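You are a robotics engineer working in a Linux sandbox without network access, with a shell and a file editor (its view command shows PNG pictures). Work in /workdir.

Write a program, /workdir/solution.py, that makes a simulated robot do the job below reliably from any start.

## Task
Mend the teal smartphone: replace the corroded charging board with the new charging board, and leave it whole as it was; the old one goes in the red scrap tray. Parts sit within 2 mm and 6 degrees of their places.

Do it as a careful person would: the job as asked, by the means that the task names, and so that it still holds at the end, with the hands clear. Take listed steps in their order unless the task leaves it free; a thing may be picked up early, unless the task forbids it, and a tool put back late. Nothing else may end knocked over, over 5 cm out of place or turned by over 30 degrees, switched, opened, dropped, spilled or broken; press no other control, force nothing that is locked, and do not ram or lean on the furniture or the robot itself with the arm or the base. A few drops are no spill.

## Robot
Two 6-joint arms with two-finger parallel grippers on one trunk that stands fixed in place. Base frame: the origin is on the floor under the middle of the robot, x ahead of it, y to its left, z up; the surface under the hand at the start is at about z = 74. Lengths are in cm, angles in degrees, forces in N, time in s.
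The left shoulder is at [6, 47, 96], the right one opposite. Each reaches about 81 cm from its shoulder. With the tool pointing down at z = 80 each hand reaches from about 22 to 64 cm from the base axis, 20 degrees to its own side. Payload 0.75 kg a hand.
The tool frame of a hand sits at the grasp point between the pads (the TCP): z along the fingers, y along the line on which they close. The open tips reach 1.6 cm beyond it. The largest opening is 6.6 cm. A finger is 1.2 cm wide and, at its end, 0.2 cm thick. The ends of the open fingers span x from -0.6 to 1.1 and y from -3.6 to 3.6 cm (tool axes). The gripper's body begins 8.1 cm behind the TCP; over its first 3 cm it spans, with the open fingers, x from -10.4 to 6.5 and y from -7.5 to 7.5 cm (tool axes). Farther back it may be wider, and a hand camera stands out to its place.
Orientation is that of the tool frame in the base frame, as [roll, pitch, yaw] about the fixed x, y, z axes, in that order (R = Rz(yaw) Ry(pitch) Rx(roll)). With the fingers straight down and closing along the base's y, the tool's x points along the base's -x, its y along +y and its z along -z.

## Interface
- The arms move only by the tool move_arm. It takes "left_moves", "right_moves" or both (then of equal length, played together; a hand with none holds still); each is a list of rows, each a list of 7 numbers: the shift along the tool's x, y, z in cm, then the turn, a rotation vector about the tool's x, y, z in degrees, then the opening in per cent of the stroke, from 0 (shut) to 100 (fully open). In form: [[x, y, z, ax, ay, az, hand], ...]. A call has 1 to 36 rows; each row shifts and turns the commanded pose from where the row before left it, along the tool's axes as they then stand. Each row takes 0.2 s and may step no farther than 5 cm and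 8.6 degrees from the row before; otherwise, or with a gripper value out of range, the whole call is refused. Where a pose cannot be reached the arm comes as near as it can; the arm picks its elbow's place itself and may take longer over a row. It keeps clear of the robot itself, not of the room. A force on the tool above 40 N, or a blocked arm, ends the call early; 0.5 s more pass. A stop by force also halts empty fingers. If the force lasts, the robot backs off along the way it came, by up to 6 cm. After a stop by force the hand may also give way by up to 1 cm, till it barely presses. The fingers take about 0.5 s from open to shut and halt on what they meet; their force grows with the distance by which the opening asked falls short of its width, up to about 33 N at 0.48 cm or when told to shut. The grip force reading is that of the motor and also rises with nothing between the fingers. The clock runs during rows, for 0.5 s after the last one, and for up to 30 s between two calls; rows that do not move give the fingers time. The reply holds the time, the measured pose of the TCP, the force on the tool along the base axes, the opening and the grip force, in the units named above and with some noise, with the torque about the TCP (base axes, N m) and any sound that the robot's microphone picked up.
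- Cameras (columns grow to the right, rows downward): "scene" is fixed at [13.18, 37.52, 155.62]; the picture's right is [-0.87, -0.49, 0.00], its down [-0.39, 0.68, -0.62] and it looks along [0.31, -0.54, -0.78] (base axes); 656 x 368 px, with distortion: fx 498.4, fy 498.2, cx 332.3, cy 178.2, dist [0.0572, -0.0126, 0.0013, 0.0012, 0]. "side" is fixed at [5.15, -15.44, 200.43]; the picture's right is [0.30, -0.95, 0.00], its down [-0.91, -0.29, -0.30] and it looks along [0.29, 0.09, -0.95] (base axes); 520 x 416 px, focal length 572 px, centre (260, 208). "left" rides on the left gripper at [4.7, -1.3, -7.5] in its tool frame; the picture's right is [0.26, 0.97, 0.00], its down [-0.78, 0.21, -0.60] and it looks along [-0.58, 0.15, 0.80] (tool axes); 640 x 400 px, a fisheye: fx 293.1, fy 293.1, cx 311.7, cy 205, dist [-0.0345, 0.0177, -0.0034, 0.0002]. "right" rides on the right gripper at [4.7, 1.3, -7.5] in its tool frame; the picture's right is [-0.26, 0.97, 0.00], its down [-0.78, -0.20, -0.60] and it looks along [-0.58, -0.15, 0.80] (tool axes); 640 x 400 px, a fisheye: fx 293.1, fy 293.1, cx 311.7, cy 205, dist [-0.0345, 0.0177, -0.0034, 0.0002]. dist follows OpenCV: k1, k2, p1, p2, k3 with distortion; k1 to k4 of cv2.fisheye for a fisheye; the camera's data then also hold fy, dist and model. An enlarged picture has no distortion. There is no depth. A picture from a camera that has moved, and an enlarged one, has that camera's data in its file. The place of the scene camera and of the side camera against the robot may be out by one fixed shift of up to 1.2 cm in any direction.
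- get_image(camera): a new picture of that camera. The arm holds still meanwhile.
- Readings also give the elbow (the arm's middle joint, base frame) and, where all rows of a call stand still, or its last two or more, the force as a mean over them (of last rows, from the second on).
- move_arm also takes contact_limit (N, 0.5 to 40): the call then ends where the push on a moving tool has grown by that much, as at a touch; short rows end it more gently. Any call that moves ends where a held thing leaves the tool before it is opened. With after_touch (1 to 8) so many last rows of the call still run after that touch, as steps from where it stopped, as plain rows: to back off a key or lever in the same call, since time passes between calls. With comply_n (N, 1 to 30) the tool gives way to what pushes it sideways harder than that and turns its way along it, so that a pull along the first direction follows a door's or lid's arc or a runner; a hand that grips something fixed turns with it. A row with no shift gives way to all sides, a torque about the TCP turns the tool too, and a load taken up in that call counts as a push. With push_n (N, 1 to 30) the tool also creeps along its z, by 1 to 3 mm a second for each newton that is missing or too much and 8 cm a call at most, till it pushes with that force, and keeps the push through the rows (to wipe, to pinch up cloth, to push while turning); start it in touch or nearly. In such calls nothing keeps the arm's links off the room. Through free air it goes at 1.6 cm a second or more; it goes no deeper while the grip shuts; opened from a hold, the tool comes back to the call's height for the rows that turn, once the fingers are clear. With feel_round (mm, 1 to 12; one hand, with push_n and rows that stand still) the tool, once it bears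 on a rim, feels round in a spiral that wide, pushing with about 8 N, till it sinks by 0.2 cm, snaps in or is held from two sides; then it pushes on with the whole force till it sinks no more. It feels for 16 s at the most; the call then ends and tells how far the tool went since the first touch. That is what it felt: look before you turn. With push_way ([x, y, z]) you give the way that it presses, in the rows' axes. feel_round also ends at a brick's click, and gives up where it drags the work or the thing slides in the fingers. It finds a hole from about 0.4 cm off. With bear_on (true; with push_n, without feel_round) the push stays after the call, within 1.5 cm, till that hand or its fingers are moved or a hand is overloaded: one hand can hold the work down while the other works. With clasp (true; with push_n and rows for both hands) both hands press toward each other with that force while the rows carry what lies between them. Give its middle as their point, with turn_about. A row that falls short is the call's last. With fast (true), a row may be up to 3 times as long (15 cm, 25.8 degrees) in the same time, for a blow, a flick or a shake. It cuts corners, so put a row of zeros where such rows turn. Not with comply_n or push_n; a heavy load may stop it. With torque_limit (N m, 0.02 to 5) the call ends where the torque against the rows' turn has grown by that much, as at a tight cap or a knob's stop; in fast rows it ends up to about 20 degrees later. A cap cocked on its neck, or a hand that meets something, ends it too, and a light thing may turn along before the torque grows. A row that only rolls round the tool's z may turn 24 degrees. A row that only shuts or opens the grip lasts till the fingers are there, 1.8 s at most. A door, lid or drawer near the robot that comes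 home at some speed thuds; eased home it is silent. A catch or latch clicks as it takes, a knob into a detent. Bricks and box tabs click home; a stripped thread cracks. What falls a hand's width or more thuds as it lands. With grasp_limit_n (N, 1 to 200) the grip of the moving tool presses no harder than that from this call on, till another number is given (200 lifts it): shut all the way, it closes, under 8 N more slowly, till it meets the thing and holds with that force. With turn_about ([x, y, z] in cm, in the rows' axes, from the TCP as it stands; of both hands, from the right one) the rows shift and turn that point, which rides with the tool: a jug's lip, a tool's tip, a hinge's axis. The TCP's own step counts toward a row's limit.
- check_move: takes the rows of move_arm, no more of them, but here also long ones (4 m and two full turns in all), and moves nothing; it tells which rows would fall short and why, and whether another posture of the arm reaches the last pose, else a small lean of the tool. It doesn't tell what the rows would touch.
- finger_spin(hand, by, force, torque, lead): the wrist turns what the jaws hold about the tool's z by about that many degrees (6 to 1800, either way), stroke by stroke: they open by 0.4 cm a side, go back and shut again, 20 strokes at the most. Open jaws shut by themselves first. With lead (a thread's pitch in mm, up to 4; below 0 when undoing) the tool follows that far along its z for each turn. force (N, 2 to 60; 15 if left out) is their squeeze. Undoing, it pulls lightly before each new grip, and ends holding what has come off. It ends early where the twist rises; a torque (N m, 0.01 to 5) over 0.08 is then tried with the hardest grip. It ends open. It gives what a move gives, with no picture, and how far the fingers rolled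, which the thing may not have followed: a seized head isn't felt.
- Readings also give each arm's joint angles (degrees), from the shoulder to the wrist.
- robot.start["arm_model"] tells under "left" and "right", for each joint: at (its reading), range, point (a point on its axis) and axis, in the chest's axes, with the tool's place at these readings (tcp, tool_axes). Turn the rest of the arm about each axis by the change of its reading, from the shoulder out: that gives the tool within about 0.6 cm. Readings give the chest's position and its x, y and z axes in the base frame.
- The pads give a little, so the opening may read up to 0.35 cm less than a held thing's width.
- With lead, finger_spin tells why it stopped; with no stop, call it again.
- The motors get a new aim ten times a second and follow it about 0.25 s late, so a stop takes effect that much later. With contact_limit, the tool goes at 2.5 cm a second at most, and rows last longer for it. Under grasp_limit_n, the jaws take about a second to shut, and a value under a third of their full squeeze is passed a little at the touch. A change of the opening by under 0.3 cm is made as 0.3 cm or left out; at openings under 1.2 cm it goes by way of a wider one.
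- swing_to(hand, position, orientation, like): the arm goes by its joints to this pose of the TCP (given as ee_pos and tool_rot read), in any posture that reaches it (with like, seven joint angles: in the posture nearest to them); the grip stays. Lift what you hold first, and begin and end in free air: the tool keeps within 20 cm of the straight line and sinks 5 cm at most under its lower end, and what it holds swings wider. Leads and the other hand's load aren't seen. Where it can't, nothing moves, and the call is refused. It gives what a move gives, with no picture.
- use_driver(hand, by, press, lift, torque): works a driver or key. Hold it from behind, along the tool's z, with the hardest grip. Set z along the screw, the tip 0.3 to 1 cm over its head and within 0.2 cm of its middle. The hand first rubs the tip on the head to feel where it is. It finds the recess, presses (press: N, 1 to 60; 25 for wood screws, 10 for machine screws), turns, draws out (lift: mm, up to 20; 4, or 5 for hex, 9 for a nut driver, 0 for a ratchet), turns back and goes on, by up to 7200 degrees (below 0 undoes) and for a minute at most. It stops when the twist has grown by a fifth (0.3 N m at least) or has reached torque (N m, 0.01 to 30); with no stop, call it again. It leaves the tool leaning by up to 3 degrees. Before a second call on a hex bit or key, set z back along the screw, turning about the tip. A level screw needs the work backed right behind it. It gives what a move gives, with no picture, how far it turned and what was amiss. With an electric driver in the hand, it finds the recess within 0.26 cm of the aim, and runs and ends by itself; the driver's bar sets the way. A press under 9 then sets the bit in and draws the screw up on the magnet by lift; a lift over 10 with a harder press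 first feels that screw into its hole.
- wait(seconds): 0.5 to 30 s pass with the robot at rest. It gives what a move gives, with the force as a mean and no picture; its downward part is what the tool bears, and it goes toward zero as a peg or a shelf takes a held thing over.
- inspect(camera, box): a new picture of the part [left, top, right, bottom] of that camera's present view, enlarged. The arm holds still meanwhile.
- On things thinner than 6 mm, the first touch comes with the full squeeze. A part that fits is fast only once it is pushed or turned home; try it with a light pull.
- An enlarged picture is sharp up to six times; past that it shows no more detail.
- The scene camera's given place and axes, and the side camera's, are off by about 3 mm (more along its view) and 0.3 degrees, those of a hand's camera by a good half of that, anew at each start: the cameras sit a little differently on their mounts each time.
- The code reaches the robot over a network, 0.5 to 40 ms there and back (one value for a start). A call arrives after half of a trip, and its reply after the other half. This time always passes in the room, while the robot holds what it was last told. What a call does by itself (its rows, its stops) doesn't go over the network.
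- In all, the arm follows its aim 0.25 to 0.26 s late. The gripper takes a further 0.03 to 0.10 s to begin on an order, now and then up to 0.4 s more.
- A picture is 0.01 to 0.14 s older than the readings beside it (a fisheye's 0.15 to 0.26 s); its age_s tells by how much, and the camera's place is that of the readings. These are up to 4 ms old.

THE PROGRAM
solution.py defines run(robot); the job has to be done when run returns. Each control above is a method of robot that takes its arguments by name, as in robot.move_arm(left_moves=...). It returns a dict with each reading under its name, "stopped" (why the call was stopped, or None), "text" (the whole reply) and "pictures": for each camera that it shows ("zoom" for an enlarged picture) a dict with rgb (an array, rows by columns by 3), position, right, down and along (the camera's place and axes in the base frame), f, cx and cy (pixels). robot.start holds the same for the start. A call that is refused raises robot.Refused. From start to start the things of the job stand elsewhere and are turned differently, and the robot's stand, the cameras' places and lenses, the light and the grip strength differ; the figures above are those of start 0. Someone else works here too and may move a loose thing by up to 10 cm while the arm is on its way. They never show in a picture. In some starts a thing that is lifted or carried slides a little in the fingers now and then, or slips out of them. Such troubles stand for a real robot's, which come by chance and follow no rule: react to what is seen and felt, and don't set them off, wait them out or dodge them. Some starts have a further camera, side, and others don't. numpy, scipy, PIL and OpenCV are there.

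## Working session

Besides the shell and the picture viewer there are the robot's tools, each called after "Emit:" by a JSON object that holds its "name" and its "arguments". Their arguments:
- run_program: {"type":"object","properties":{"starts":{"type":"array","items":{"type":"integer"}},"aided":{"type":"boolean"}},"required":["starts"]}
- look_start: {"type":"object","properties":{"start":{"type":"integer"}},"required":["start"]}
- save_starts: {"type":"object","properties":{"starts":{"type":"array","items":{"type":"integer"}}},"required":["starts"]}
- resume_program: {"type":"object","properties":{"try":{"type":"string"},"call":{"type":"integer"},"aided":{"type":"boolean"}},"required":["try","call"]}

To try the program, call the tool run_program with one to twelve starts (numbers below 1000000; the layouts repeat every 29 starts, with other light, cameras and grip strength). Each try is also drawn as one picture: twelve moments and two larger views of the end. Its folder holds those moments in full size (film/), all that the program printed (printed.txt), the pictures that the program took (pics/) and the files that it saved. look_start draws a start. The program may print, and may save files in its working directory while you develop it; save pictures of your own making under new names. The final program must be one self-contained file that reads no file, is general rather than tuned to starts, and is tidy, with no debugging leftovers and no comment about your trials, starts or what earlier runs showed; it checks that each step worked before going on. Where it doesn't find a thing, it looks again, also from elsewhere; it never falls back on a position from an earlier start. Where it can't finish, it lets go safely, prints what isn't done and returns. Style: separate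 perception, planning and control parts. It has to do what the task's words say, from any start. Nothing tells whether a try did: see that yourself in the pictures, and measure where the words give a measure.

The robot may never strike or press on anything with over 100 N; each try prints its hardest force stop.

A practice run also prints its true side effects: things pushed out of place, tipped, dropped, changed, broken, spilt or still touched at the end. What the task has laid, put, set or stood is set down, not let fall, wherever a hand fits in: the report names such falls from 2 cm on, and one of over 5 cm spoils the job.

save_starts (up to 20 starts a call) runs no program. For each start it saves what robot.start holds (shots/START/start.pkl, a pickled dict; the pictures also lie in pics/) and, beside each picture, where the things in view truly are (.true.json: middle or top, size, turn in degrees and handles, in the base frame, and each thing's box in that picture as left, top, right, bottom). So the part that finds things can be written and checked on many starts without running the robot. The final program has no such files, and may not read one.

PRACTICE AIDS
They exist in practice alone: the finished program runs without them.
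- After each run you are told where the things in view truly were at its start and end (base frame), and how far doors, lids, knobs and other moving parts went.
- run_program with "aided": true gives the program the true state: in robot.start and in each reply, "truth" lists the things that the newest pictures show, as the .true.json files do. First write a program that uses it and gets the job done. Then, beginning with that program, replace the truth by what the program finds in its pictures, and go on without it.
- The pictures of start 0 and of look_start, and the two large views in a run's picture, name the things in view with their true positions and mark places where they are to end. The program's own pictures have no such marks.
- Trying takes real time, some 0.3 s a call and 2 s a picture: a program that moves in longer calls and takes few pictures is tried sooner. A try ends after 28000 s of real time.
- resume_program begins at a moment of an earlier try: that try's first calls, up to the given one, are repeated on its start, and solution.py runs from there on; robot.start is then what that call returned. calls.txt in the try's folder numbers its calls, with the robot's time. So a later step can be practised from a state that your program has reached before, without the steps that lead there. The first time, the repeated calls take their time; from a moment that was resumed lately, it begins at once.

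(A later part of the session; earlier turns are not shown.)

```bash
cd /workdir && cat src/a_base.py src/b_solid.py src/c_models.py
```

```text
"""Mend the teal smartphone: swap its corroded charging board for the new one.

The file has four parts: shapes (what things look like), perception (where they are),
control (moving the soft arms) and planning (the steps of the repair and their checks).
Lengths are in cm and angles in degrees.  Poses are 4 x 4 matrices.
"""
import cv2
import numpy as np
from scipy.spatial import ConvexHull
from scipy.spatial.transform import Rotation


class Trouble(Exception):
    """A step could not be done."""


def turn(vector):
    return Rotation.from_rotvec(vector, degrees=True).as_matrix()


def turn_of(matrix):
    return Rotation.from_matrix(matrix).as_rotvec(degrees=True)


def pose(position=(0, 0, 0), rotation=None, yaw=0.0):
    result = np.eye(4)
    result[:3, :3] = turn([0, 0, yaw]) if rotation is None else rotation
    result[:3, 3] = position
    return result


def inverse(p):
    return pose(-p[:3, :3].T @ p[:3, 3], p[:3, :3].T)


def apply(p, points):
    return np.asarray(points, float) @ p[:3, :3].T + p[:3, 3]


def nudge(step):
    """The pose for a small step: three shifts, then a rotation vector."""
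    return pose(step[:3], turn(step[3:]))


def step_of(p):
    return np.r_[p[:3, 3], turn_of(p[:3, :3])]


def yaw_of(p):
    return float(np.degrees(np.arctan2(p[1, 0], p[0, 0])))


def wrap(angle, period=360.0):
    return (angle + period / 2) % period - period / 2


# ----------------------------------------------------------------------------- shapes

class Solid:
    """A convex solid of one colour, with the edges by which it can be found."""

    def __init__(self, corners, colour, edges=(), side=None):
        planes = ConvexHull(corners).equations
        self.planes = planes[np.unique(planes.round(5), axis=0, return_index=True)[1]]
        self.corners = np.asarray(corners, float)
        self.colour = np.array(colour, float)
        self.side = 0.7 * self.colour if side is None else np.array(side, float)
        self.edges = list(edges)


def prism(outline, z0, z1, colour, side=None, sharp=True):
    low = np.c_[outline, np.full(len(outline), z0)]
    top = np.c_[outline, np.full(len(outline), z1)]
    rings = [top, low] if z1 - z0 > 0.08 else [top]
    edges = [(ring[i - 1], ring[i]) for ring in rings for i in range(len(ring))]
    return Solid(np.r_[low, top], colour, edges if sharp else (), side)


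def rounded(x0, x1, y0, y1, radius):
    corners = np.array([(x1, y1), (x0, y1), (x0, y0), (x1, y0)], float)
    if not radius:
        return corners
    signs = np.array([(1, 1), (-1, 1), (-1, -1), (1, -1)])
    return np.array([c - radius * s + radius * np.array([np.cos(a), np.sin(a)])
                     for k, (c, s) in enumerate(zip(corners, signs))
                     for a in np.radians(90 * k + np.arange(0, 91, 22.5))])


def box(x0, x1, y0, y1, z0, z1, colour, radius=0.0, **options):
    return prism(rounded(x0, x1, y0, y1, radius), z0, z1, colour, **options)


def wall(length, width, radius, thickness, z0, z1, colour, **options):
    """A closed wall with rounded corners about the origin, as a list of solids."""
    outer, inner = (rounded(d - length / 2, length / 2 - d, d - width / 2, width / 2 - d, radius - d)
                    for d in (0, thickness))
    pieces = [prism(np.array([outer[i - 1], outer[i], inner[i], inner[i - 1]]), z0, z1, colour, **options)
              for i in range(len(outer))]
    for piece in pieces:
        piece.edges = piece.edges[1::2]
    return pieces


def disc(x, y, radius, z0, z1, colour, **options):
    angles = np.radians(np.arange(0, 360, 18))
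    return prism(np.c_[x + radius * np.cos(angles), y + radius * np.sin(angles)], z0, z1, colour, **options)


class Body:
    """A rigid thing made of solids."""

    def __init__(self, solids, spacing=0.1):
        self.solids = solids
        self.corners = np.concatenate([s.corners for s in solids])
        self.middles = np.array([(s.corners.min(0) + s.corners.max(0)) / 2 for s in solids])
        self.radii = np.array([np.linalg.norm(s.corners - m, axis=1).max() for s, m in zip(solids, self.middles)])
        points, tangents = [np.zeros((0, 3))], [np.zeros((0, 3))]
        for solid in solids:
            for a, b in solid.edges:
                length = np.linalg.norm(b - a)
                count = max(1, int(length / spacing))
                points.append(a + np.outer((np.arange(count) + 0.5) / count, b - a))
                tangents.append(np.tile((b - a) / length, (count, 1)))
        self.points, self.tangents = np.concatenate(points), np.concatenate(tangents)

    def cast(self, origin, rays):
        """How far each unit ray goes till it meets the body, and the colour there."""
        depth, colour = np.full(len(rays), np.inf), np.zeros((len(rays), 3))
        offsets = self.middles - origin
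        near = (offsets ** 2).sum(1)[:, None] - (offsets @ rays.T) ** 2 < self.radii[:, None] ** 2
        for solid, candidates in zip(self.solids, near):
            index = np.flatnonzero(candidates)
            if not len(index):
                continue
            rate = rays[index] @ solid.planes[:, :3].T
            reach = -(solid.planes[:, :3] @ origin + solid.planes[:, 3]) / np.where(rate == 0, 1e-12, rate)
            entries = np.where(rate < 0, reach, -np.inf)
            enter, leave = entries.max(1), np.where(rate >= 0, reach, np.inf).min(1)
            hit = (enter < leave) & (enter > 0) & (enter < depth[index])
            on_top = solid.planes[entries[hit].argmax(1), 2] > 0.5
            depth[index[hit]] = enter[hit]
            colour[index[hit]] = np.where(on_top[:, None], solid.colour, solid.side)
        return depth, colour


BENCH_GREY = np.array([140.0, 138.0, 135.0])
ORANGE, TEAL, STEEL, BLACK = (175, 82, 28), (35, 100, 100), (150, 150, 150), (25, 25, 25)
DARK, SLATE, BLUE, AMBER, COPPER = (40, 40, 43), (52, 52, 54), (20, 50, 115), (130, 90, 10), (135, 75, 22)
PAD_GREY, STOP_GREY, WHITE, FINGER_GREY = (88, 84, 78), (95, 95, 97), (180, 175, 170), (35, 33, 32)

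HOLDER = Body(
    [box(-8.2, 8.2, -4.39, 4.39, -1.4, 0, ORANGE, radius=0.58)]
    + [disc(x, y, 0.29, 0, 0.1, (120, 118, 115)) for x in (-7.42, 7.42) for y in (-3.61, 3.61)]
    + [box(x - 0.6, x + 0.6, y - 0.2, y + 0.2, 0, 0.44, STOP_GREY, side=(45, 45, 45))
       for x in (-4.6, 4.6) for y in (-3.24, 3.24)]
    + [box(x - 0.4, x + 0.4, -1.8, 1.8, 0, 0.44, STOP_GREY, side=(45, 45, 45)) for x in (-6.85, 6.85)])
COVER = Body([box(-6.3, 6.3, -2.9, 2.9, 0.46, 1.38, TEAL, radius=0.78, side=(50, 75, 75)),
              disc(4.97, 1.55, 0.7, 1.38, 1.42, BLACK), box(4.67, 5.29, 0.09, 0.5, 1.38, 1.39, WHITE)])
FRAME = Body([box(-6.2, 6.2, -2.8, 2.8, 0, 0.3, (30, 30, 32), radius=0.68, sharp=False)]
             + wall(12.6, 5.8, 0.78, 0.15, 0, 0.5, DARK, side=BLACK)
             + [box(2.25, 5.92, -2.6, 2.6, 0.3, 0.47, BLUE, radius=0.4), box(4.1, 5.61, -2.2, 0.2, 0.47, 0.7, STEEL),
                box(2.4, 3.3, 1.1, 2.3, 0.47, 0.65, BLACK), box(4.3, 5.6, 0.91, 2.19, 0.47, 1.13, BLACK),
                disc(4.97, 1.55, 0.47, 1.13, 1.14, STEEL), disc(4.97, 1.55, 0.36, 1.13, 1.145, BLACK),
                box(-3.7, 1.9, -0.15, 2.2, 0.3, 0.4, PAD_GREY), box(-3.7, 1.9, -2.2, -1.45, 0.3, 0.4, PAD_GREY)])
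COIL = Body([box(-2.8, 1.2, -2.5, 2.5, 0.6, 1.15, SLATE), disc(-0.8, 0, 1.845, 1.15, 1.16, COPPER),
             disc(-0.8, 0, 0.8, 1.15, 1.165, SLATE)])
BATTERY = Body([box(-3.7, 1.9, -2.2, 2.2, 0.4, 0.9, WHITE), box(1.45, 1.86, -2.16, 2.16, 0.9, 0.91, BLACK)])
GUARD = Body([box(-5.85, -4.15, -1.55, 0.45, 0.8, 1.2, STEEL)]
             + [disc(-5, y, 0.12, 1.2, 1.205, BLACK) for y in (-1.25, 0.15)])
SPEAKER = Body([box(-5.7, -4.3, 0.8, 2.3, 0.45, 1.14, BLACK), box(-5.45, -4.55, 1.05, 2.05, 1.14, 1.15, (120, 120, 120))])
CABLE = Body([box(-4.0, 2.1, -1.4, -0.2, 0.3, 0.38, AMBER)]
             + [solid for x in (-4.55, 2.65) for solid in (box(x - 0.35, x + 0.35, -1.5, -0.1, 0.5, 0.8, AMBER),
                                                           box(x - 0.24, x + 0.24, -1.4, -0.2, 0.78, 0.81, STOP_GREY))]
             + [box(x - 0.15, x + 0.15, -1.4, -0.2, 0.45, 0.55, AMBER, sharp=False) for x in (-4.05, 2.15)])
OLD_BOARD = Body([box(-5.9, -4.1, -2.5, 2.5, 0.3, 0.45, (45, 50, 25)), box(-5.79, -4.54, -2.39, -1.62, 0.45, 0.8, BLACK),
                  box(-5.9, -5.15, -0.45, 0.45, 0.45, 0.75, (95, 75, 55))])


def finger(sign):
    """One finger in the tool frame, with the gripping edge of its tip at y = 0."""
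    blade = np.array([(0.89, 0, 1.6), (0.89, 0.18, 1.6), (-0.1, 0, 1.57), (-0.1, 0.18, 1.57),
                      (1.88, 0.53, -3.4), (1.88, 2.41, -3.4), (-1.88, 0.5, -3.4), (-1.88, 2.41, -3.4)]) * [1, sign, 1]
    edges = [(blade[a], blade[b]) for a, b in ((0, 1), (0, 2), (1, 5), (2, 6), (0, 4))]
    profile = [(1.9 + 1.1 * np.cos(a), -5.3 + 1.1 * np.sin(a)) for a in np.radians(range(0, 360, 30))]
    profile += [(1.9, -3.4), (-1.9, -3.4), (-2.6, -5.5), (-2.6, -8.0), (2.6, -8.0)]
    knuckle = np.array([(x, sign * y, z) for x, z in profile for y in (0.55, 3.0)])
    return Body([Solid(blade, FINGER_GREY, edges, FINGER_GREY), Solid(knuckle, FINGER_GREY, (), FINGER_GREY)], 0.04)


FINGERS = {sign: finger(sign) for sign in (-1, 1)}
```

```bash
cd /workdir && cat src/d_vision.py src/f_kin.py src/g_arm.py
```

```text
# ----------------------------------------------------------------------------- perception

class View:
    """A picture with its lens.  Points are given in the camera's own frame."""

    def __init__(self, picture):
        self.rgb = picture["rgb"]
        self.height, self.width = self.rgb.shape[:2]
        self.focal = np.array([picture["f"], picture.get("fy", picture["f"])], float)
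        self.centre = np.array([picture["cx"], picture["cy"]], float) - 0.5
        self.model, self.dist = picture.get("model"), picture.get("dist")
        axes = np.c_[picture["right"], picture["down"], picture["along"]]
        self.pose = pose(picture["position"], Rotation.from_matrix(axes).as_matrix())
        self.smooth = cv2.GaussianBlur(self.rgb.astype(np.float32), (0, 0), 0.8)

    def bend(self, flat):
        k, r2 = self.dist, (flat ** 2).sum(-1, keepdims=True)
        x, y = flat[..., :1], flat[..., 1:]
        skew = np.concatenate([2 * k[2] * x * y + k[3] * (r2 + 2 * x * x),
                               k[2] * (r2 + 2 * y * y) + 2 * k[3] * x * y], -1)
        return flat * (1 + r2 * (k[0] + r2 * (k[1] + r2 * k[4]))) + skew

    def stretch(self, angle):
        k, a2 = self.dist, angle ** 2
        return 1 + a2 * (k[0] + a2 * (k[1] + a2 * (k[2] + a2 * k[3])))

    def project(self, points):
        if self.model == "fisheye":
            radius = np.linalg.norm(points[..., :2], axis=-1, keepdims=True) + 1e-12
            angle = np.arctan2(radius, points[..., 2:])
            flat = points[..., :2] / radius * angle * self.stretch(angle)
        else:
            flat = points[..., :2] / np.maximum(points[..., 2:], 1e-3)
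            if self.model:
                flat = self.bend(np.clip(flat, -1.5, 1.5))
        return flat * self.focal + self.centre

    def rays(self, pixels):
        flat = (pixels - self.centre) / self.focal
        if self.model == "fisheye":
            angle = radius = np.linalg.norm(flat, axis=-1, keepdims=True) + 1e-12
            for _ in range(5):
                angle = radius / self.stretch(angle)
            return np.concatenate([flat / radius * np.sin(angle), np.cos(angle)], -1)
        ideal = flat
        for _ in range(5 if self.model else 0):
            ideal = ideal + flat - self.bend(ideal)
        rays = np.concatenate([ideal, np.ones_like(ideal[..., :1])], -1)
        return rays / np.linalg.norm(rays, axis=-1, keepdims=True)

    def holds(self, pixels, margin=3):
        inside = (pixels > margin).all(-1) & (pixels < [self.width - 1 - margin, self.height - 1 - margin]).all(-1)
        if self.model == "fisheye":
            inside &= np.linalg.norm((pixels - self.centre) / self.focal, axis=-1) < 1.0
        return inside

    def sample(self, pixels):
        grid = pixels.astype(np.float32).reshape(len(pixels), -1, 2)
        values = cv2.remap(self.smooth, grid[..., 0], grid[..., 1], cv2.INTER_LINEAR, borderMode=cv2.BORDER_REPLICATE)
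        return values.reshape(*pixels.shape[:-1], 3)


def cast(scene, rays):
    """Depth, colour and index of the body that each camera ray meets first in a list of (body, pose)."""
    depth, colour, which = np.full(len(rays), np.inf), np.tile(BENCH_GREY, (len(rays), 1)), np.full(len(rays), -1)
    for index, (body, place) in enumerate(scene):
        back = inverse(place)
        d, c = body.cast(back[:3, 3], rays @ back[:3, :3].T)
        nearer = d < depth
        depth[nearer], colour[nearer], which[nearer] = d[nearer], c[nearer], index
    return depth, colour, which


def tone(colour):
    return np.log(colour + 18.0)


class Edges:
    """The visible edge points of some bodies in one view, with the edge strength across each of them."""

    STRIDE = 0.5

    def __init__(self, view, scene, targets, frame, reach, limit=900, vague=()):
        self.view = view
        points = np.concatenate([apply(scene[i][1], scene[i][0].points) for i in targets])
        tangents = np.concatenate([scene[i][0].tangents @ scene[i][1][:3, :3].T for i in targets])
        pixels = view.project(points)
        keep = np.flatnonzero(view.holds(pixels, 5) & (points[:, 2] > 1))
        keep = keep[np.random.default_rng(0).permutation(len(keep))[:3 * limit]]
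        points, tangents, pixels = points[keep], tangents[keep], pixels[keep]
        self.index = keep  # DEV
        along = view.project(points + 0.01 * tangents) - pixels
        normals = along[:, ::-1] * [1, -1] / (np.linalg.norm(along, axis=1, keepdims=True) + 1e-12)
        offsets = np.array([0, -1.3, 1.3, -5.0, 5.0])
        probes = pixels[None] + offsets[:, None, None] * normals[None]
        depth, colour, which = cast(scene, view.rays(probes.reshape(-1, 2)))
        depth, colour, which = depth.reshape(5, -1), colour.reshape(5, -1, 3), which.reshape(5, -1)
        distance = np.linalg.norm(points, axis=1)
        contrast = tone(colour[2]) - tone(colour[1])
        good = (depth[0] > distance - 0.01) & ~np.isin(which, vague).any(0)
        good &= np.linalg.norm(contrast, axis=1) > 0.55
        keep = np.flatnonzero(good)[:limit]
        self.points = apply(inverse(frame), points[keep])
        self.index = self.index[keep]  # DEV
        self.pixels, self.normals = pixels[keep], normals[keep]
        self.scale = view.focal[0] / np.median(distance[keep]) if len(keep) else 1.0
        self.count = len(keep)
        self.span = int(np.ceil((reach * self.scale + 2) / self.STRIDE))
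        if self.count:
            self.measure(contrast[keep])

    def measure(self, contrast):
        steps = np.arange(-self.span - 3, self.span + 4) * self.STRIDE
        sideways = self.normals[:, None, ::-1] * [1, -1]
        line = self.pixels[:, None] + steps[None, :, None] * self.normals[:, None]
        values = sum(self.view.sample(line + k * sideways) for k in (-1.5, 0, 1.5)) / 3
        size = np.linalg.norm(contrast, axis=1)[:, None]
        way = (contrast / size)[:, None]
        change = tone(values[:, 6:]) - tone(values[:, :-6])
        match = (change * way).sum(2)
        stray = np.linalg.norm(change - match[..., None] * way, axis=2)
        self.strength = np.tanh(np.maximum(match - 0.6 * stray, 0) / (0.45 * np.minimum(size, 1.6)))
        self.slope = ((values[:, 5:-1] - values[:, 1:-5]) * np.sign(way)).sum(2)

    def shifts(self, frame):
        """How far each point has moved across its edge, in pixels, with the bodies at this pose."""
        return ((self.view.project(apply(frame, self.points)) - self.pixels) * self.normals).sum(1)

    def jacobian(self, frame):
        base = self.shifts(frame)
        return base, np.stack([(self.shifts(frame @ nudge(d * 1e-3)) - base) * 1e3 for d in np.eye(6)], 1)

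    def score(self, shifts):
        index = np.clip(np.rint(shifts / self.STRIDE).astype(int) + self.span, 0, 2 * self.span)
        return self.strength[np.arange(self.count), index].sum(-1)

    def nearest(self, shifts, window):
        """For each point the best edge near its present shift: its place in pixels, and its strength."""
        rows = np.arange(self.count)
        steps = np.arange(-self.span, self.span + 1) * self.STRIDE
        weighted = self.strength * np.exp(-0.5 * ((steps - shifts[:, None]) / window) ** 2)
        index = np.clip(weighted.argmax(1), 1, 2 * self.span - 1)
        strength = self.strength[rows, index]
        for _ in range(3):
            around = np.stack([self.slope[rows, index + k] for k in (0, -1, 1)])
            index = np.clip(index + np.array([0, -1, 1])[around.argmax(0)], 1, 2 * self.span - 1)
        a, b, c = (self.slope[rows, index + k] for k in (-1, 0, 1))
        fine = np.clip(0.5 * (a - c) / np.minimum(a - 2 * b + c, -1e-6), -0.6, 0.6)
        return steps[index] + fine * self.STRIDE, strength


class Fit:
    """A fitted pose, the share of its edges that were found, their number and the spread of the result."""

    def __init__(self, frame, support=0.0, count=0, covariance=None):
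        self.frame, self.support, self.count = frame, support, count
        self.covariance = np.eye(6) * 1e4 if covariance is None else covariance


def sweep(edge_sets, frame, reach, twist):
    """The best shift and turn in the frame's own plane, tried out on a grid."""
    cell = max(reach / 12, 1.0 / max(e.scale for e in edge_sets))
    line = np.arange(-int(reach / cell), int(reach / cell) + 1) * cell
    radius = max(np.linalg.norm(e.points[:, :2], axis=1).max() for e in edge_sets)
    turns = int(min(8, np.radians(twist) * radius / cell))
    grid = np.stack(np.meshgrid(line, line), -1).reshape(-1, 2)
    best, best_score = frame, -1.0
    for angle in np.arange(-turns, turns + 1) * twist / max(turns, 1):
        turned, total = frame @ pose(yaw=angle), 0.0
        for edges in edge_sets:
            base, jacobian = edges.jacobian(turned)
            total = total + edges.score(base + grid @ jacobian[:, :2].T)
        total = total * (1 - 0.08 * (grid ** 2).sum(1) / reach ** 2 - 0.04 * (angle / max(twist, 1e-6)) ** 2)
        if total.max() > best_score:
            best, best_score = turned @ pose([*grid[total.argmax()], 0]), total.max()
    return best


def polish(edge_sets, frame, prior, spread, windows):
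    """Robust least squares on the edge distances, with the pose held to its prior by the given spread."""
    stiffness = np.diag(1.0 / np.asarray(spread, float) ** 2)
    for window in windows:
        normal, pull = stiffness.copy(), -stiffness @ step_of(inverse(prior) @ frame)
        found = 0.0
        for edges in edge_sets:
            shifts, jacobian = edges.jacobian(frame)
            places, strength = edges.nearest(shifts, window)
            misses = places - shifts
            weights = strength * np.exp(-0.5 * (misses / window) ** 2) * (strength > 0.2) / (4.0 * window) ** 2
            normal += jacobian.T @ (jacobian * weights[:, None])
            pull += jacobian.T @ (weights * misses)
            found += ((np.abs(misses) < 1.5) & (strength > 0.3)).sum()
        frame = frame @ nudge(np.linalg.solve(normal, pull))
    count = sum(e.count for e in edge_sets)
    return Fit(frame, found / count, count, np.linalg.inv(normal))


def fit(views, movers, others, frame, spread, reach=0.3, twist=0.0, vague=()):
    """Find the pose, in the camera, of a frame that carries the movers.

    movers lists (body, pose in the frame); others and vague list (body, pose in the camera).
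    Both hide what lies behind them, but no edge next to a vague body is used.
    """
    prior, result = frame, Fit(frame)
    for stage in range(3):
        scene = [(body, frame @ place) for body, place in movers] + list(others) + list(vague)
        unsure = list(range(len(scene) - len(vague), len(scene)))
        search = (1.6 * reach + 0.05 * twist, min(reach, 0.2), 0.06)[stage]
        edge_sets = [Edges(v, scene, range(len(movers)), frame, search, vague=unsure) for v in views]
        edge_sets = [e for e in edge_sets if e.count >= 8]
        if not edge_sets:
            return result
        wide = max(2.5, 0.3 * reach * max(e.scale for e in edge_sets))
        if stage == 0:
            frame = sweep(edge_sets, frame, reach, twist)
        windows = (np.geomspace(wide, 2.0, 6), (2.5, 2.0, 1.5, 1.2), (1.3, 1.0, 1.0))[stage]
        result = polish(edge_sets, frame, prior, spread, windows)
        frame = result.frame
    return result


# ----------------------------------------------------------------------------- control

class Chain:
    """The kinematics of one arm, in the base frame."""

    LIVE = [0, 1, 3, 4, 5, 6]

    def __init__(self, start, side):
        model = start["arm_model"][side]
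        chest = np.array(start["chest position"]).round(1)
        self.zero = np.array(model["at"])[self.LIVE]
        self.range = np.array(model["range"])[self.LIVE]
        self.points = np.array(model["point"])[self.LIVE] + chest
        self.axes = np.array(model["axis"])[self.LIVE]
        self.axes /= np.linalg.norm(self.axes, axis=1, keepdims=True)
        self.tool = pose(model["tcp"] + chest, Rotation.from_matrix(np.transpose(model["tool_axes"])).as_matrix())
        self.shoulder = self.points[1]

    def forward(self, joints):
        """The tool's pose and its Jacobian, per degree."""
        carried, axes, points = np.eye(4), [], []
        for axis, point, rotation in zip(self.axes, self.points, turn(self.axes * (joints - self.zero)[:, None])):
            axes.append(carried[:3, :3] @ axis)
            points.append(apply(carried, point))
            carried = carried @ pose(point - rotation @ point, rotation)
        tool = carried @ self.tool
        return tool, np.c_[np.radians(np.cross(axes, tool[:3, 3] - np.array(points))), axes].T

    def solve(self, tool, joints):
        for _ in range(80):
            now, jacobian = self.forward(joints)
            step = np.linalg.solve(jacobian.T @ jacobian + 1e-5 * np.eye(6), jacobian.T @ miss(tool, now))
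            joints = joints + step * min(1.0, 15 / (np.abs(step).max() + 1e-12))
            if np.abs(step).max() < 1e-4:
                break
        return joints


def miss(goal, now):
    """The shift and the turn, along the outer axes, that lead from one pose to another."""
    return np.r_[goal[:3, 3] - now[:3, 3], turn_of(goal[:3, :3] @ now[:3, :3].T)]


class Arm:
    """One soft arm.  Its joints stick within a band about their aim, so each aim is led by that band."""

    BAND = np.array([0.17, 1.15, 0.2, 0.08, 0.22, 0.12])
    TOLERANCE = np.array([0.03, 0.03, 0.08, 0.8, 0.8, 0.5])
    RELUCTANCE = np.array([3.0, 2.0, 1.5, 0.4, 0.5, 0.3])

    def __init__(self, robot, side):
        self.robot, self.side, self.chain = robot, side, Chain(robot.start, side)
        self.opening, self.offset = 100.0, np.array([0, -0.6, 0, 0, 0, 0])
        self.note(robot.start)
        self.aim = self.tool.copy()

    def note(self, reply):
        """Take over the readings of a reply."""
        side = self.side
        rotation = Rotation.from_euler("xyz", reply[side + "_tool_rot"], degrees=True).as_matrix()
        self.tool = pose(reply[side + "_ee_pos"], rotation)
        self.joints = self.chain.solve(self.tool, np.array(reply[side + "_joint angles"])[Chain.LIVE])
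        self.gap, self.force = reply[side + "_finger_gap"], np.array(reply[side + "_force"])
        self.stopped = reply.get("stopped")
        self.heard = " ".join(line for line in reply.get("text", "").split("\n") if line.startswith("heard"))

    def send(self, aims, rest=0, **options):
        """Run through these joint aims, one row for each."""
        rows = []
        for joints in aims:
            target = self.chain.forward(joints)[0]
            step = step_of(inverse(self.aim) @ target)
            for left in range(int(max(np.linalg.norm(step[:3]) / 4.5, np.linalg.norm(step[3:]) / 8) + 1), 0, -1):
                step = (step_of(inverse(self.aim) @ target) / left).round(2)
                self.aim = self.aim @ nudge(step)
                rows.append([*map(float, step), self.opening])
        rows += [[0.0] * 6 + [self.opening]] * rest
        for first in range(0, len(rows), 36):
            self.note(self.robot.move_arm(**{self.side + "_moves": rows[first:first + 36]}, **options))
            if self.stopped:
                self.aim = self.tool.copy()
                break

    def follow(self, path, rest=0, learn=0.5, **options):
        """Move through a list of joint positions."""
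        steps = np.diff([self.joints, *path], axis=0)
        self.send(np.array(path) + self.offset + self.BAND * np.tanh(steps / 0.06), rest, **options)
        if not self.stopped:
            self.offset = self.offset + learn * np.clip(path[-1] - self.joints, -0.8, 0.8)

    def line(self, goal, pace=3.0, start=None):
        """Joint positions along the straight way to a tool pose, slowing down at its end."""
        joints = self.joints if start is None else start
        begin = self.chain.forward(joints)[0]
        way = miss(goal, begin)
        count = int(max(np.linalg.norm(way[:3]) / pace, np.linalg.norm(way[3:]) / 7.5) + 1)
        path = []
        for share in np.arange(1, count + 1) / count:
            between = pose(begin[:3, 3] + share * way[:3], turn(share * way[3:]) @ begin[:3, :3])
            joints = self.chain.solve(between, joints)
            path.append(joints)
        return path

    def near(self, goal, point):
        """Joints close to the present ones that put a point of the tool where it is at the goal pose."""
        joints = self.joints.copy()
        for _ in range(3):
            tool, jacobian = self.chain.forward(joints)
            jacobian[:3] += np.radians(np.cross(jacobian[3:].T, tool[:3, :3] @ point)).T
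            error = miss(goal @ pose(point), tool @ pose(point))
            joints += np.linalg.lstsq(np.r_[jacobian / self.TOLERANCE[:, None], np.diag(self.RELUCTANCE)],
                                      np.r_[error / self.TOLERANCE, self.RELUCTANCE * (self.joints - joints)],
                                      rcond=None)[0]
        return joints
```

```bash
cd /workdir && cat tools/ex.py tools/mk.sh tools/dv.py; cat /tmp/e4.py; cat /tmp/ba1.py
```

```text
import pickle,io
np.set_printoptions(precision=2,suppress=True,linewidth=200)
class Log:
    def __init__(s,robot): s.r=robot; s.log=[]; s.start=robot.start; s.Refused=robot.Refused; s.n=0
    def __getattr__(s,n):
        def f(**k):
            r=getattr(s.r,n)(**k); s.n+=1; s.log.append((n,k,{a:b for a,b in r.items() if a!='pictures'}))
            x=[l for l in r['text'].split('\n') if l.startswith(('heard','stopped','felt'))]
            if x: P('  !!',s.n,x)
            return r
        return f
    def note(s,**k): s.log.append(('note',k,s.n))
    def save(s): pickle.dump(({a:b for a,b in s.start.items() if a!='pictures'},s.log),open('log.pkl','wb'))
def P(*a):
    with open('out.txt','a') as f: print(*a,file=f)
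def down(yaw=0,pitch=0,roll=0): return turn([0,0,yaw])@turn([0,pitch,0])@turn([roll,0,0])@np.diag([-1.,1,-1])
TIP=pose([0.4,0,1.59])
class X:
    """exploration hand; poses of the finger tips in the holder frame"""
    def __init__(s,robot,side,W):
        s.r=robot;s.side=side;s.a=Arm(robot,side)
        s.m0=inverse(s.a.chain.tool)@View(robot.start['pictures'][side]).pose;s.mount=s.m0.copy();s.fix=inverse(W);s.W=W;s.wide=View(robot.start["pictures"][side]);s.scene=['HOLDER','FRAME','COVER']
    @property
    def read(s): return s.a.tool
    @property
    def gap(s): return s.a.gap
    def tip(s): return s.fix@s.read@TIP
    def grip(s,g,**kw): s.a.opening=g*100/6.6;s.a.send([],rest=2,**kw)
    def goal(s,p,R): return inverse(s.fix)@pose(p,R)@inverse(TIP)
    def go(s,p,R,pace=3,**kw): s.a.follow(s.a.line(s.goal(p,R),pace),**kw)
    def step(s,p,R,**kw):
        q=s.a.near(s.goal(p,R),TIP[:3,3]);s.a.follow([(q+s.a.joints)/2,q],**kw)
    def settle(s,p,R,n=6,tol=0.06,ztol=0.08):
        for i in range(n):
            e=p-s.tip()[:3,3]
            if np.abs(e[:2]).max()<tol and abs(e[2])<ztol: break
            s.step(p,R)
        s.show(f'settle {i}',p,R)
    def show(s,t,p=None,R=None):
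        T=s.tip();P(s.r.n,t,'tip',T[:3,3],'rot',turn_of(T[:3,:3]@(down() if R is None else R).T).round(1),'err',None if p is None else T[:3,3]-p,'off',(s.a.chain.solve(s.a.aim,s.a.joints)-s.a.joints)[1:3].round(1),'F',s.a.force,'gap',s.gap)
    def fingers(s,gap=None): return [(FINGERS[k],inverse(s.mount)@pose([0,k*(s.gap if gap is None else gap)/2,0])) for k in(-1,1)]
    def shot(s,box):
        r=s.r.inspect(camera=s.side,box=[int(b) for b in box]);s.a.note(r) if s.side+'_ee_pos' in r else None;s.truth={t['name']:t for t in r.get('truth',[])};return View(r['pictures']['zoom'])
    def calib(s):
        s.grip(6.6);v=s.shot([170,60,470,260]);mv=[(FINGERS[k],pose([0,k*s.gap/2,0])) for k in(-1,1)]
        r=fit([v],mv,[],inverse(s.mount),[.2,.2,.2,.2,.2,.2],reach=0.35);s.mount=inverse(r.frame);P('mount',s.mount[:3,3],r.support,r.count)
    def look(s,box=(160,0,480,300),reach=0.4,vague=(),extra=()):
        v=s.shot(box);cam=v.pose@inverse(s.m0)
        fr=inverse(s.fix@cam@s.mount);fr0=fr
        for rr in ([reach,reach/2,0.3] if reach>1 else [reach]):
            r=fit([v],[(globals()[b],np.eye(4)) for b in s.scene],[],fr,[.5,.5,.5,3,3,3],reach=rr,twist=4*(rr>1),vague=s.fingers()+list(vague));fr=r.frame
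        if r.support>0.5: s.fix=inverse(fr)@inverse(s.mount)@inverse(cam)
        P(s.r.n,'look',round(r.support,2),r.count,'change',miss(inverse(fr)@inverse(s.mount)@TIP,inverse(fr0)@inverse(s.mount)@TIP))
        s.r.note(frame=fr,mount=s.mount,gap=s.gap,side=s.side)
        for b in extra: s.shot(b);s.r.note(frame=fr,mount=s.mount,gap=s.gap,side=s.side)
        return v
    def lift(s,d,pace=0.25,**kw):
        G=s.read.copy();G[:3,3]+=s.fix[:3,:3].T@np.array([0,0,d]);s.a.follow(s.a.line(G,pace),**{'learn':0,**kw})
def tr(h,names=None):
    for n,t in h.truth.items():
        if n in('white battery','square loudspeaker','charging coil','amber link cable','connector guard','corroded charging board','teal back cover','new charging board','smartphone frame') and (names is None or any(k in n for k in names)): P('   T',n,np.array(t['centre'])-h.W[:3,3],t['size'],t['yaw'],t['tilt'],np.array(t['foot_top_z'])-75.4)
def at(h,P,half):
    v=h.wide;u=v.project(apply(inverse(h.fix@h.read@h.mount),np.array([P],float)))[0]
    x=np.clip(u[0],half,640-half);y=np.clip(u[1],half,400-half);return [x-half,y-half,x+half,y+half]
def survey(h,pts,poses=None,half=60,big=[-1,0,0.5]):
    h.grip(6.6)
    for p,R in poses or (([-1,0,6],down(0,12)),([-3,0,5],down(-50,0)),([-3,0,5],down(50,0)),([-5,0,4],down(0,-10))):
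        h.go(p,R,rest=2);h.look(box=at(h,big,140),reach=0.8,extra=[at(h,P,half) for P in pts])
CLOSE=(240,70,400,230)
def pick(h,p,R,opening,above=0.8,force=200):
    p=np.array(p,float);h.a.opening=opening*100/6.6
    h.go(p+[0,0,3],R,rest=2);h.look(reach=0.8)
    h.go(p+[0,0,above+0.2],R,pace=1);h.step(p+[0,0,above],R,rest=1);h.look()
    h.settle(p+[0,0,above],R,n=3)
    h.step(p+[0,0,0.4*above],R,rest=1);h.look();h.settle(p,R,n=3,tol=0.12,ztol=0.05);h.look();h.show('down',p,R)
    h.grip(0,grasp_limit_n=force);h.show('grip',p,R);h.shot(CLOSE)
    h.lift(0.3,0.1);h.show('lift');h.lift(0.5,0.15);h.show('lift');h.lift(2,0.5);h.show('lift')
    h.shot(CLOSE)
def drop(h,p,R,opening):
    p=np.array(p,float)
    h.go(p+[0,0,5],R);h.go(p+[0,0,1],R,pace=1.5);h.step(p+[0,0,0.3],R,learn=0);h.step(p+[0,0,-0.3],R,learn=0);h.show('set')
    h.grip(opening);h.lift(3,1,rest=2);h.shot((200,0,440,240))
def keep(h,name='h'):
    robot=h.r;robot.save();P('KEEP',name,'call',robot.n)
    pickle.dump(({k:v for k,v in h.__dict__.items() if k not in('r','a','wide')},{k:v for k,v in h.a.__dict__.items() if k not in('robot','chain')},robot.n),open(name+'.pkl','wb'))
def again(robot,folder,name='h',start=8,side='right',W=(48.8,-14.5,75.4)):
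    st=pickle.load(open(f'/workdir/shots/{start}/start.pkl','rb'));robot=Log(robot);robot.start=st
    h=X(robot,side,pose(W));a,b,robot.n=pickle.load(open(f'/workdir/runs/{folder}/{name}.pkl','rb'));h.__dict__.update(a);h.a.__dict__.update(b);return h
#!/bin/bash
cat src/[a-y]_*.py ${EX-tools/ex.py} $1 > solution.py
import sys,glob,os,json,pickle
sys.path.insert(0,'/workdir/tools')
from util import load,last,mont
for f in sorted(glob.glob('/workdir/src/[a-y]_*.py')): exec(compile(open(f).read(),f,'exec'))
np.set_printoptions(precision=3,suppress=True,linewidth=200)
def overlay(view,scene,targets,vague=(),gain=1.0,scale=1.0):
    im=(255*(view.rgb[...,::-1]/255.)**(1/gain)).astype(np.uint8).copy()
    if scale!=1: im=cv2.resize(im,None,fx=scale,fy=scale,interpolation=cv2.INTER_CUBIC)
    e=Edges(view,scene,targets,np.eye(4),0.05,limit=4000,vague=vague)
    if e.count:
        pl,s=e.nearest(np.zeros(e.count),1.0)
        for p,a,b in zip(e.pixels,pl,s):
            cv2.circle(im,tuple(int(round(x)) for x in ((p+0.5)*scale-0.5)*16),16,(0,255,0) if abs(a)<1.5 and b>0.3 else (0,0,255),-1,cv2.LINE_AA,4)
    return im
def top(view,frame,z,xr,yr,s=60,grid=1.0,gain=1.0):
    xs=np.arange(xr[0],xr[1],1/s);ys=np.arange(yr[1],yr[0],-1/s)
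    X,Y=np.meshgrid(xs,ys);P=np.stack([X,Y,np.full_like(X,z)],-1)
    u=view.project(apply(frame,P)).astype(np.float32)
    im=cv2.remap(view.rgb,u[...,0],u[...,1],cv2.INTER_CUBIC)[...,::-1].copy()
    if gain!=1: im=(255*(im/255.)**(1/gain)).astype(np.uint8)
    if grid:
        o=im.copy()
        gx=np.arange(np.ceil(xr[0]/grid)*grid,xr[1],grid);gy=np.arange(np.ceil(yr[0]/grid)*grid,yr[1],grid)
        for x in gx: k=int(round((x-xr[0])*s)); cv2.line(o,(k,0),(k,im.shape[0]),(0,255,255),1)
        for y in gy: k=int(round((yr[1]-y)*s)); cv2.line(o,(0,k),(im.shape[1],k),(0,255,255),1)
        im=cv2.addWeighted(im,0.75,o,0.25,0)
        for x in gx: cv2.putText(im,f'{x:.3g}' if abs(x)>1e-6 else '0',(int(round((x-xr[0])*s))+1,10),0,0.38,(0,255,255))
        for y in gy: cv2.putText(im,f'{y:.3g}' if abs(y)>1e-6 else '0',(0,int(round((yr[1]-y)*s))-2),0,0.38,(0,255,255))
    return im
def mount0(side):
    s=1 if side=='right' else -1
    R=np.c_[[-0.2555*s,0.9668,0],[-0.776,-0.205*s,-0.5965],[-0.5765,-0.1525*s,0.8026]]
    return pose([4.7,1.3*s,-7.5],Rotation.from_matrix(R).as_matrix())
def fing(mount,gap): return [(FINGERS[s],inverse(mount)@pose([0,s*gap/2,0])) for s in(-1,1)]
def resample(body,like,spacing):
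    out=[np.zeros((0,3))]
    for s,t in zip(body.solids,like.solids):
        for (a,b),(c,d) in zip(s.edges,t.edges):
            n=max(1,int(np.linalg.norm(d-c)/spacing)); out.append(a+np.outer((np.arange(n)+0.5)/n,b-a))
    return np.concatenate(out)
class Lite:
    def __init__(s,solids): s.solids=solids
def adjust(build,P,sig,groups,windows=(4,3,2,1.5,1.2,1.0),spacing=0.1,verbose=True,pose_spread=(1,1,1,5,5,5)):
    """build(P)->dict name->solids.  groups: dicts views, frame, movers [(name,pose)], others, vague, (spread,prior)"""
    P=dict(P);P0=dict(P);names=[n for n in P if sig.get(n,sig.get('*',0))>0];n=len(names)
    for g in groups: g.setdefault('prior',g['frame'].copy())
    for w in windows:
        B={k:Body(v,spacing) for k,v in build(P).items()}
        D={k:np.zeros((len(b.points),3,n)) for k,b in B.items()}
        for i,nm in enumerate(names):
            Q=dict(P);Q[nm]+=1e-3
            for k,v in build(Q).items(): D[k][:,:,i]=(resample(Lite(v),B[k],spacing)-B[k].points)*1e3
        N=n+6*len(groups);H=np.zeros((N,N));b=np.zeros(N);tot=fnd=0;rs=[]
        for i,nm in enumerate(names): k=1/sig.get(nm,sig.get('*'))**2;H[i,i]+=k;b[i]+=k*(P0[nm]-P[nm])
        for gi,g in enumerate(groups):
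            ix=np.r_[np.arange(n),n+6*gi+np.arange(6)];k=1/np.array(g.get('spread',pose_spread),float)**2
            H[ix[n:],ix[n:]]+=k;b[ix[n:]]-=k*step_of(inverse(g['prior'])@g['frame'])
            for vi,v in enumerate(g['views']):
                mv=g['movers'][vi] if isinstance(g['movers'],dict) else g['movers']
                vague=g.get('vague',[]);scene=[(B[m],g['frame']@p) for m,p in mv]+g.get('others',[])+vague
                e=Edges(v,scene,range(len(mv)),g['frame'],3*w/v.focal[0]*12,limit=2500,vague=list(range(len(scene)-len(vague),len(scene))))
                if e.count<5: continue
                sh,J=e.jacobian(g['frame']);pl,st=e.nearest(sh,w);r=pl-sh
                dP=np.concatenate([np.einsum('ij,njk->nik',p[:3,:3],D[m]) for m,p in mv])[e.index]
                A=np.c_[np.einsum('ni,nik->nk',J[:,:3],dP),J];wt=st*np.exp(-0.5*(r/w)**2)*(st>0.2)/(3*w)**2
                H[np.ix_(ix,ix)]+=A.T@(A*wt[:,None]);b[ix]+=A.T@(wt*r);tot+=e.count;ok=(abs(r)<1.5)&(st>0.3);fnd+=ok.sum();rs.append(r[ok])
        d=np.linalg.solve(H,b)
        for i,nm in enumerate(names): P[nm]+=d[i]
        for gi,g in enumerate(groups): g['frame']=g['frame']@nudge(d[n+6*gi:n+6*gi+6])
    sd=np.sqrt(np.diag(np.linalg.inv(H)))
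    if verbose:
        print('support',round(fnd/tot,3),tot,'rms',np.concatenate(rs).std().round(3))
        print('; '.join(f'{nm} {P[nm]:.3f}({sd[i]*1000:.0f})' for i,nm in enumerate(names)))
    return P
def shots(d):
    st,log=pickle.load(open(d+'/log.pkl','rb'))
    fs=sorted(glob.glob(d+'/pics/*zoom.png'));n=sum(1 for l in log if l[0]=='inspect');fs=fs[len(fs)-n:];out=[];k=0
    for i,(nm,a,r) in enumerate(log):
        if nm=='inspect':
            o=dict(file=fs[k],truth={t['name']:t for t in r.get('truth',[])},cam=a['camera']);k+=1
            if i+1<len(log) and log[i+1][0]=='note': o.update(log[i+1][1])
            out.append(o)
    return out
def run(robot):
    h=again(robot,'017_start8')
    h.scene=['HOLDER','FRAME','CABLE','OLD_BOARD']
    pick(h,[2.65,-0.8,0.5],down(0),2.2,above=0.6);h.scene.remove('CABLE');h.shot((200,0,440,240));tr(h)
    h.lift(2,2);drop(h,[-12,7,-1.25],down(0),2.4);tr(h);keep(h,'cable')
    survey(h,[[-5,0,0.8],[2.5,-0.5,0.5]]);tr(h)
    pick(h,[-5.25,-2.0,0.5],down(0),1.5,above=0.6);h.scene.remove('OLD_BOARD');tr(h)
    h.lift(2,2);drop(h,[-12,-8,-1.25],down(0),1.8);tr(h);keep(h,'board')
    survey(h,[[-5,0,0.8],[-1,0,0.5]]);tr(h)
    h.scene=[]
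    for p,R in(([-5,11,5],down(0,15)),([-7,10,4],down(60,15)),([-7,11,4],down(-50,15)),([-8,10,2],down(0,-25)@np.eye(3))):
        h.go(p,R,rest=3);h.shot(at(h,[-5.8,12.5,0],130));h.r.note(frame=inverse(h.fix@h.read@h.mount),mount=h.mount,gap=h.gap);h.shot(at(h,[-5.8,12.5,0],65));h.r.note(frame=inverse(h.fix@h.read@h.mount),mount=h.mount,gap=h.gap)
    h.go([-8,5,8],down())
    for p,R in(([0,-13,9],down(0,15)),([-2,-13,8],down(60,0)),([0,-9,8],down(-50,10))):
        h.go(p,R,rest=3);h.shot((130,0,510,380));h.r.note(frame=inverse(h.fix@h.read@h.mount),mount=h.mount,gap=h.gap)
    keep(h)
exec(open('tools/dv.py').read())
S=shots('runs/010_start8')[9:]
DARK=(40,40,43);BLUE=(20,50,115);AMBER=(130,90,10);COPPER=(135,75,22)
def B(P,n,c,z0=None,**k): return box(P[n+'x0'],P[n+'x1'],P[n+'y0'],P[n+'y1'],z0,P[n+'z'],c,**k)
P={}
def add(n,*v):
    for a,b in zip(('x0','x1','y0','y1','z'),v): P[n+a]=b
add('main',2.2,5.9,-2.6,2.6,0.45);add('sh',4.1,5.6,-2.2,0.2,0.7);add('chip',2.35,3.3,1.1,2.3,0.6);add('cam',4.3,5.6,0.9,2.2,1.1)
add('bat',-3.7,1.9,-2.2,2.2,0.9);add('strip',1.45,1.87,-2.15,2.15,0.905);add('coil',-2.8,1.2,-2.6,2.4,1.1);add('gd',-5.85,-4.15,-1.6,0.4,1.2)
add('spk',-5.7,-4.3,0.8,2.3,1.1);add('pat',-5.45,-4.55,1.05,2.05,1.11);add('plug',2.3,3.0,-1.5,-0.1,0.8);add('pst',2.42,2.9,-1.42,-0.2,0.81);add('blk',-5.8,-4.5,-2.4,-1.65,0.8)
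P.update(wz=0.5,wl=12.6,ww=5.8,cx=-0.8,cy=-0.1,cr=1.85,ci=0.8,d1y=0.12,d2y=-1.3,dx=-5,dr=0.12,lx=4.97,ly=1.55,lr=0.45,li=0.35)
def build(P):
    return dict(h=HOLDER.solids,f=[box(-6.2,6.2,-2.8,2.8,0,0.3,(30,30,32),radius=0.68,sharp=False)]+wall(P['wl'],P['ww'],0.78,0.15,0,P['wz'],DARK,side=(25,25,26))+
      [B(P,'main',BLUE,0.3,radius=0.4),B(P,'sh',STEEL,0.45),B(P,'chip',BLACK,0.45),B(P,'cam',BLACK,0.45),disc(P['lx'],P['ly'],P['lr'],P['camz'],P['camz']+0.01,(130,130,130)),disc(P['lx'],P['ly'],P['li'],P['camz'],P['camz']+0.015,BLACK),
       B(P,'bat',WHITE,0.4),B(P,'strip',BLACK,0.9),B(P,'coil',(52,52,54),0.6),disc(P['cx'],P['cy'],P['cr'],P['coilz'],P['coilz']+.01,COPPER),disc(P['cx'],P['cy'],P['ci'],P['coilz'],P['coilz']+.015,(52,52,54)),
       B(P,'gd',STEEL,0.8),disc(P['dx'],P['d1y'],P['dr'],P['gdz'],P['gdz']+.005,BLACK),disc(P['dx'],P['d2y'],P['dr'],P['gdz'],P['gdz']+.005,BLACK),B(P,'spk',BLACK,0.45),B(P,'pat',(120,120,120),1.1),B(P,'plug',AMBER,0.45),B(P,'pst',(115,115,115),0.78),B(P,'blk',BLACK,0.45),box(-5.9,-4.1,-2.5,2.5,0.3,0.45,(45,50,25),sharp=False)])
groups=[]
for k in range(0,16,4):
    vs=[View(load(s['file'])) for s in S[k:k+4]];fr=S[k]['frame']
    groups.append(dict(views=vs,frame=fr,movers=[('h',np.eye(4)),('f',np.eye(4))],vague=fing(S[k]['mount'],S[k]['gap'])))
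P=adjust(build,P,{'*':0.15},groups,windows=(8,6,5,4,3,3,2,2,1.5,1.2,1.0))
pickle.dump((P,[g['frame'] for g in groups]),open('/tmp/ba1.pkl','wb'))
Bd={k:Body(v) for k,v in build(P).items()}
ims=[]
for g,i in((0,1),(0,3),(1,1),(2,3),(3,1),(3,3)):
    G=groups[g];ims.append(overlay(G['views'][i],[(b,G['frame']) for b in Bd.values()],[0,1],gain=1.4))
mont(ims,cols=3,w=640,h=640)
```

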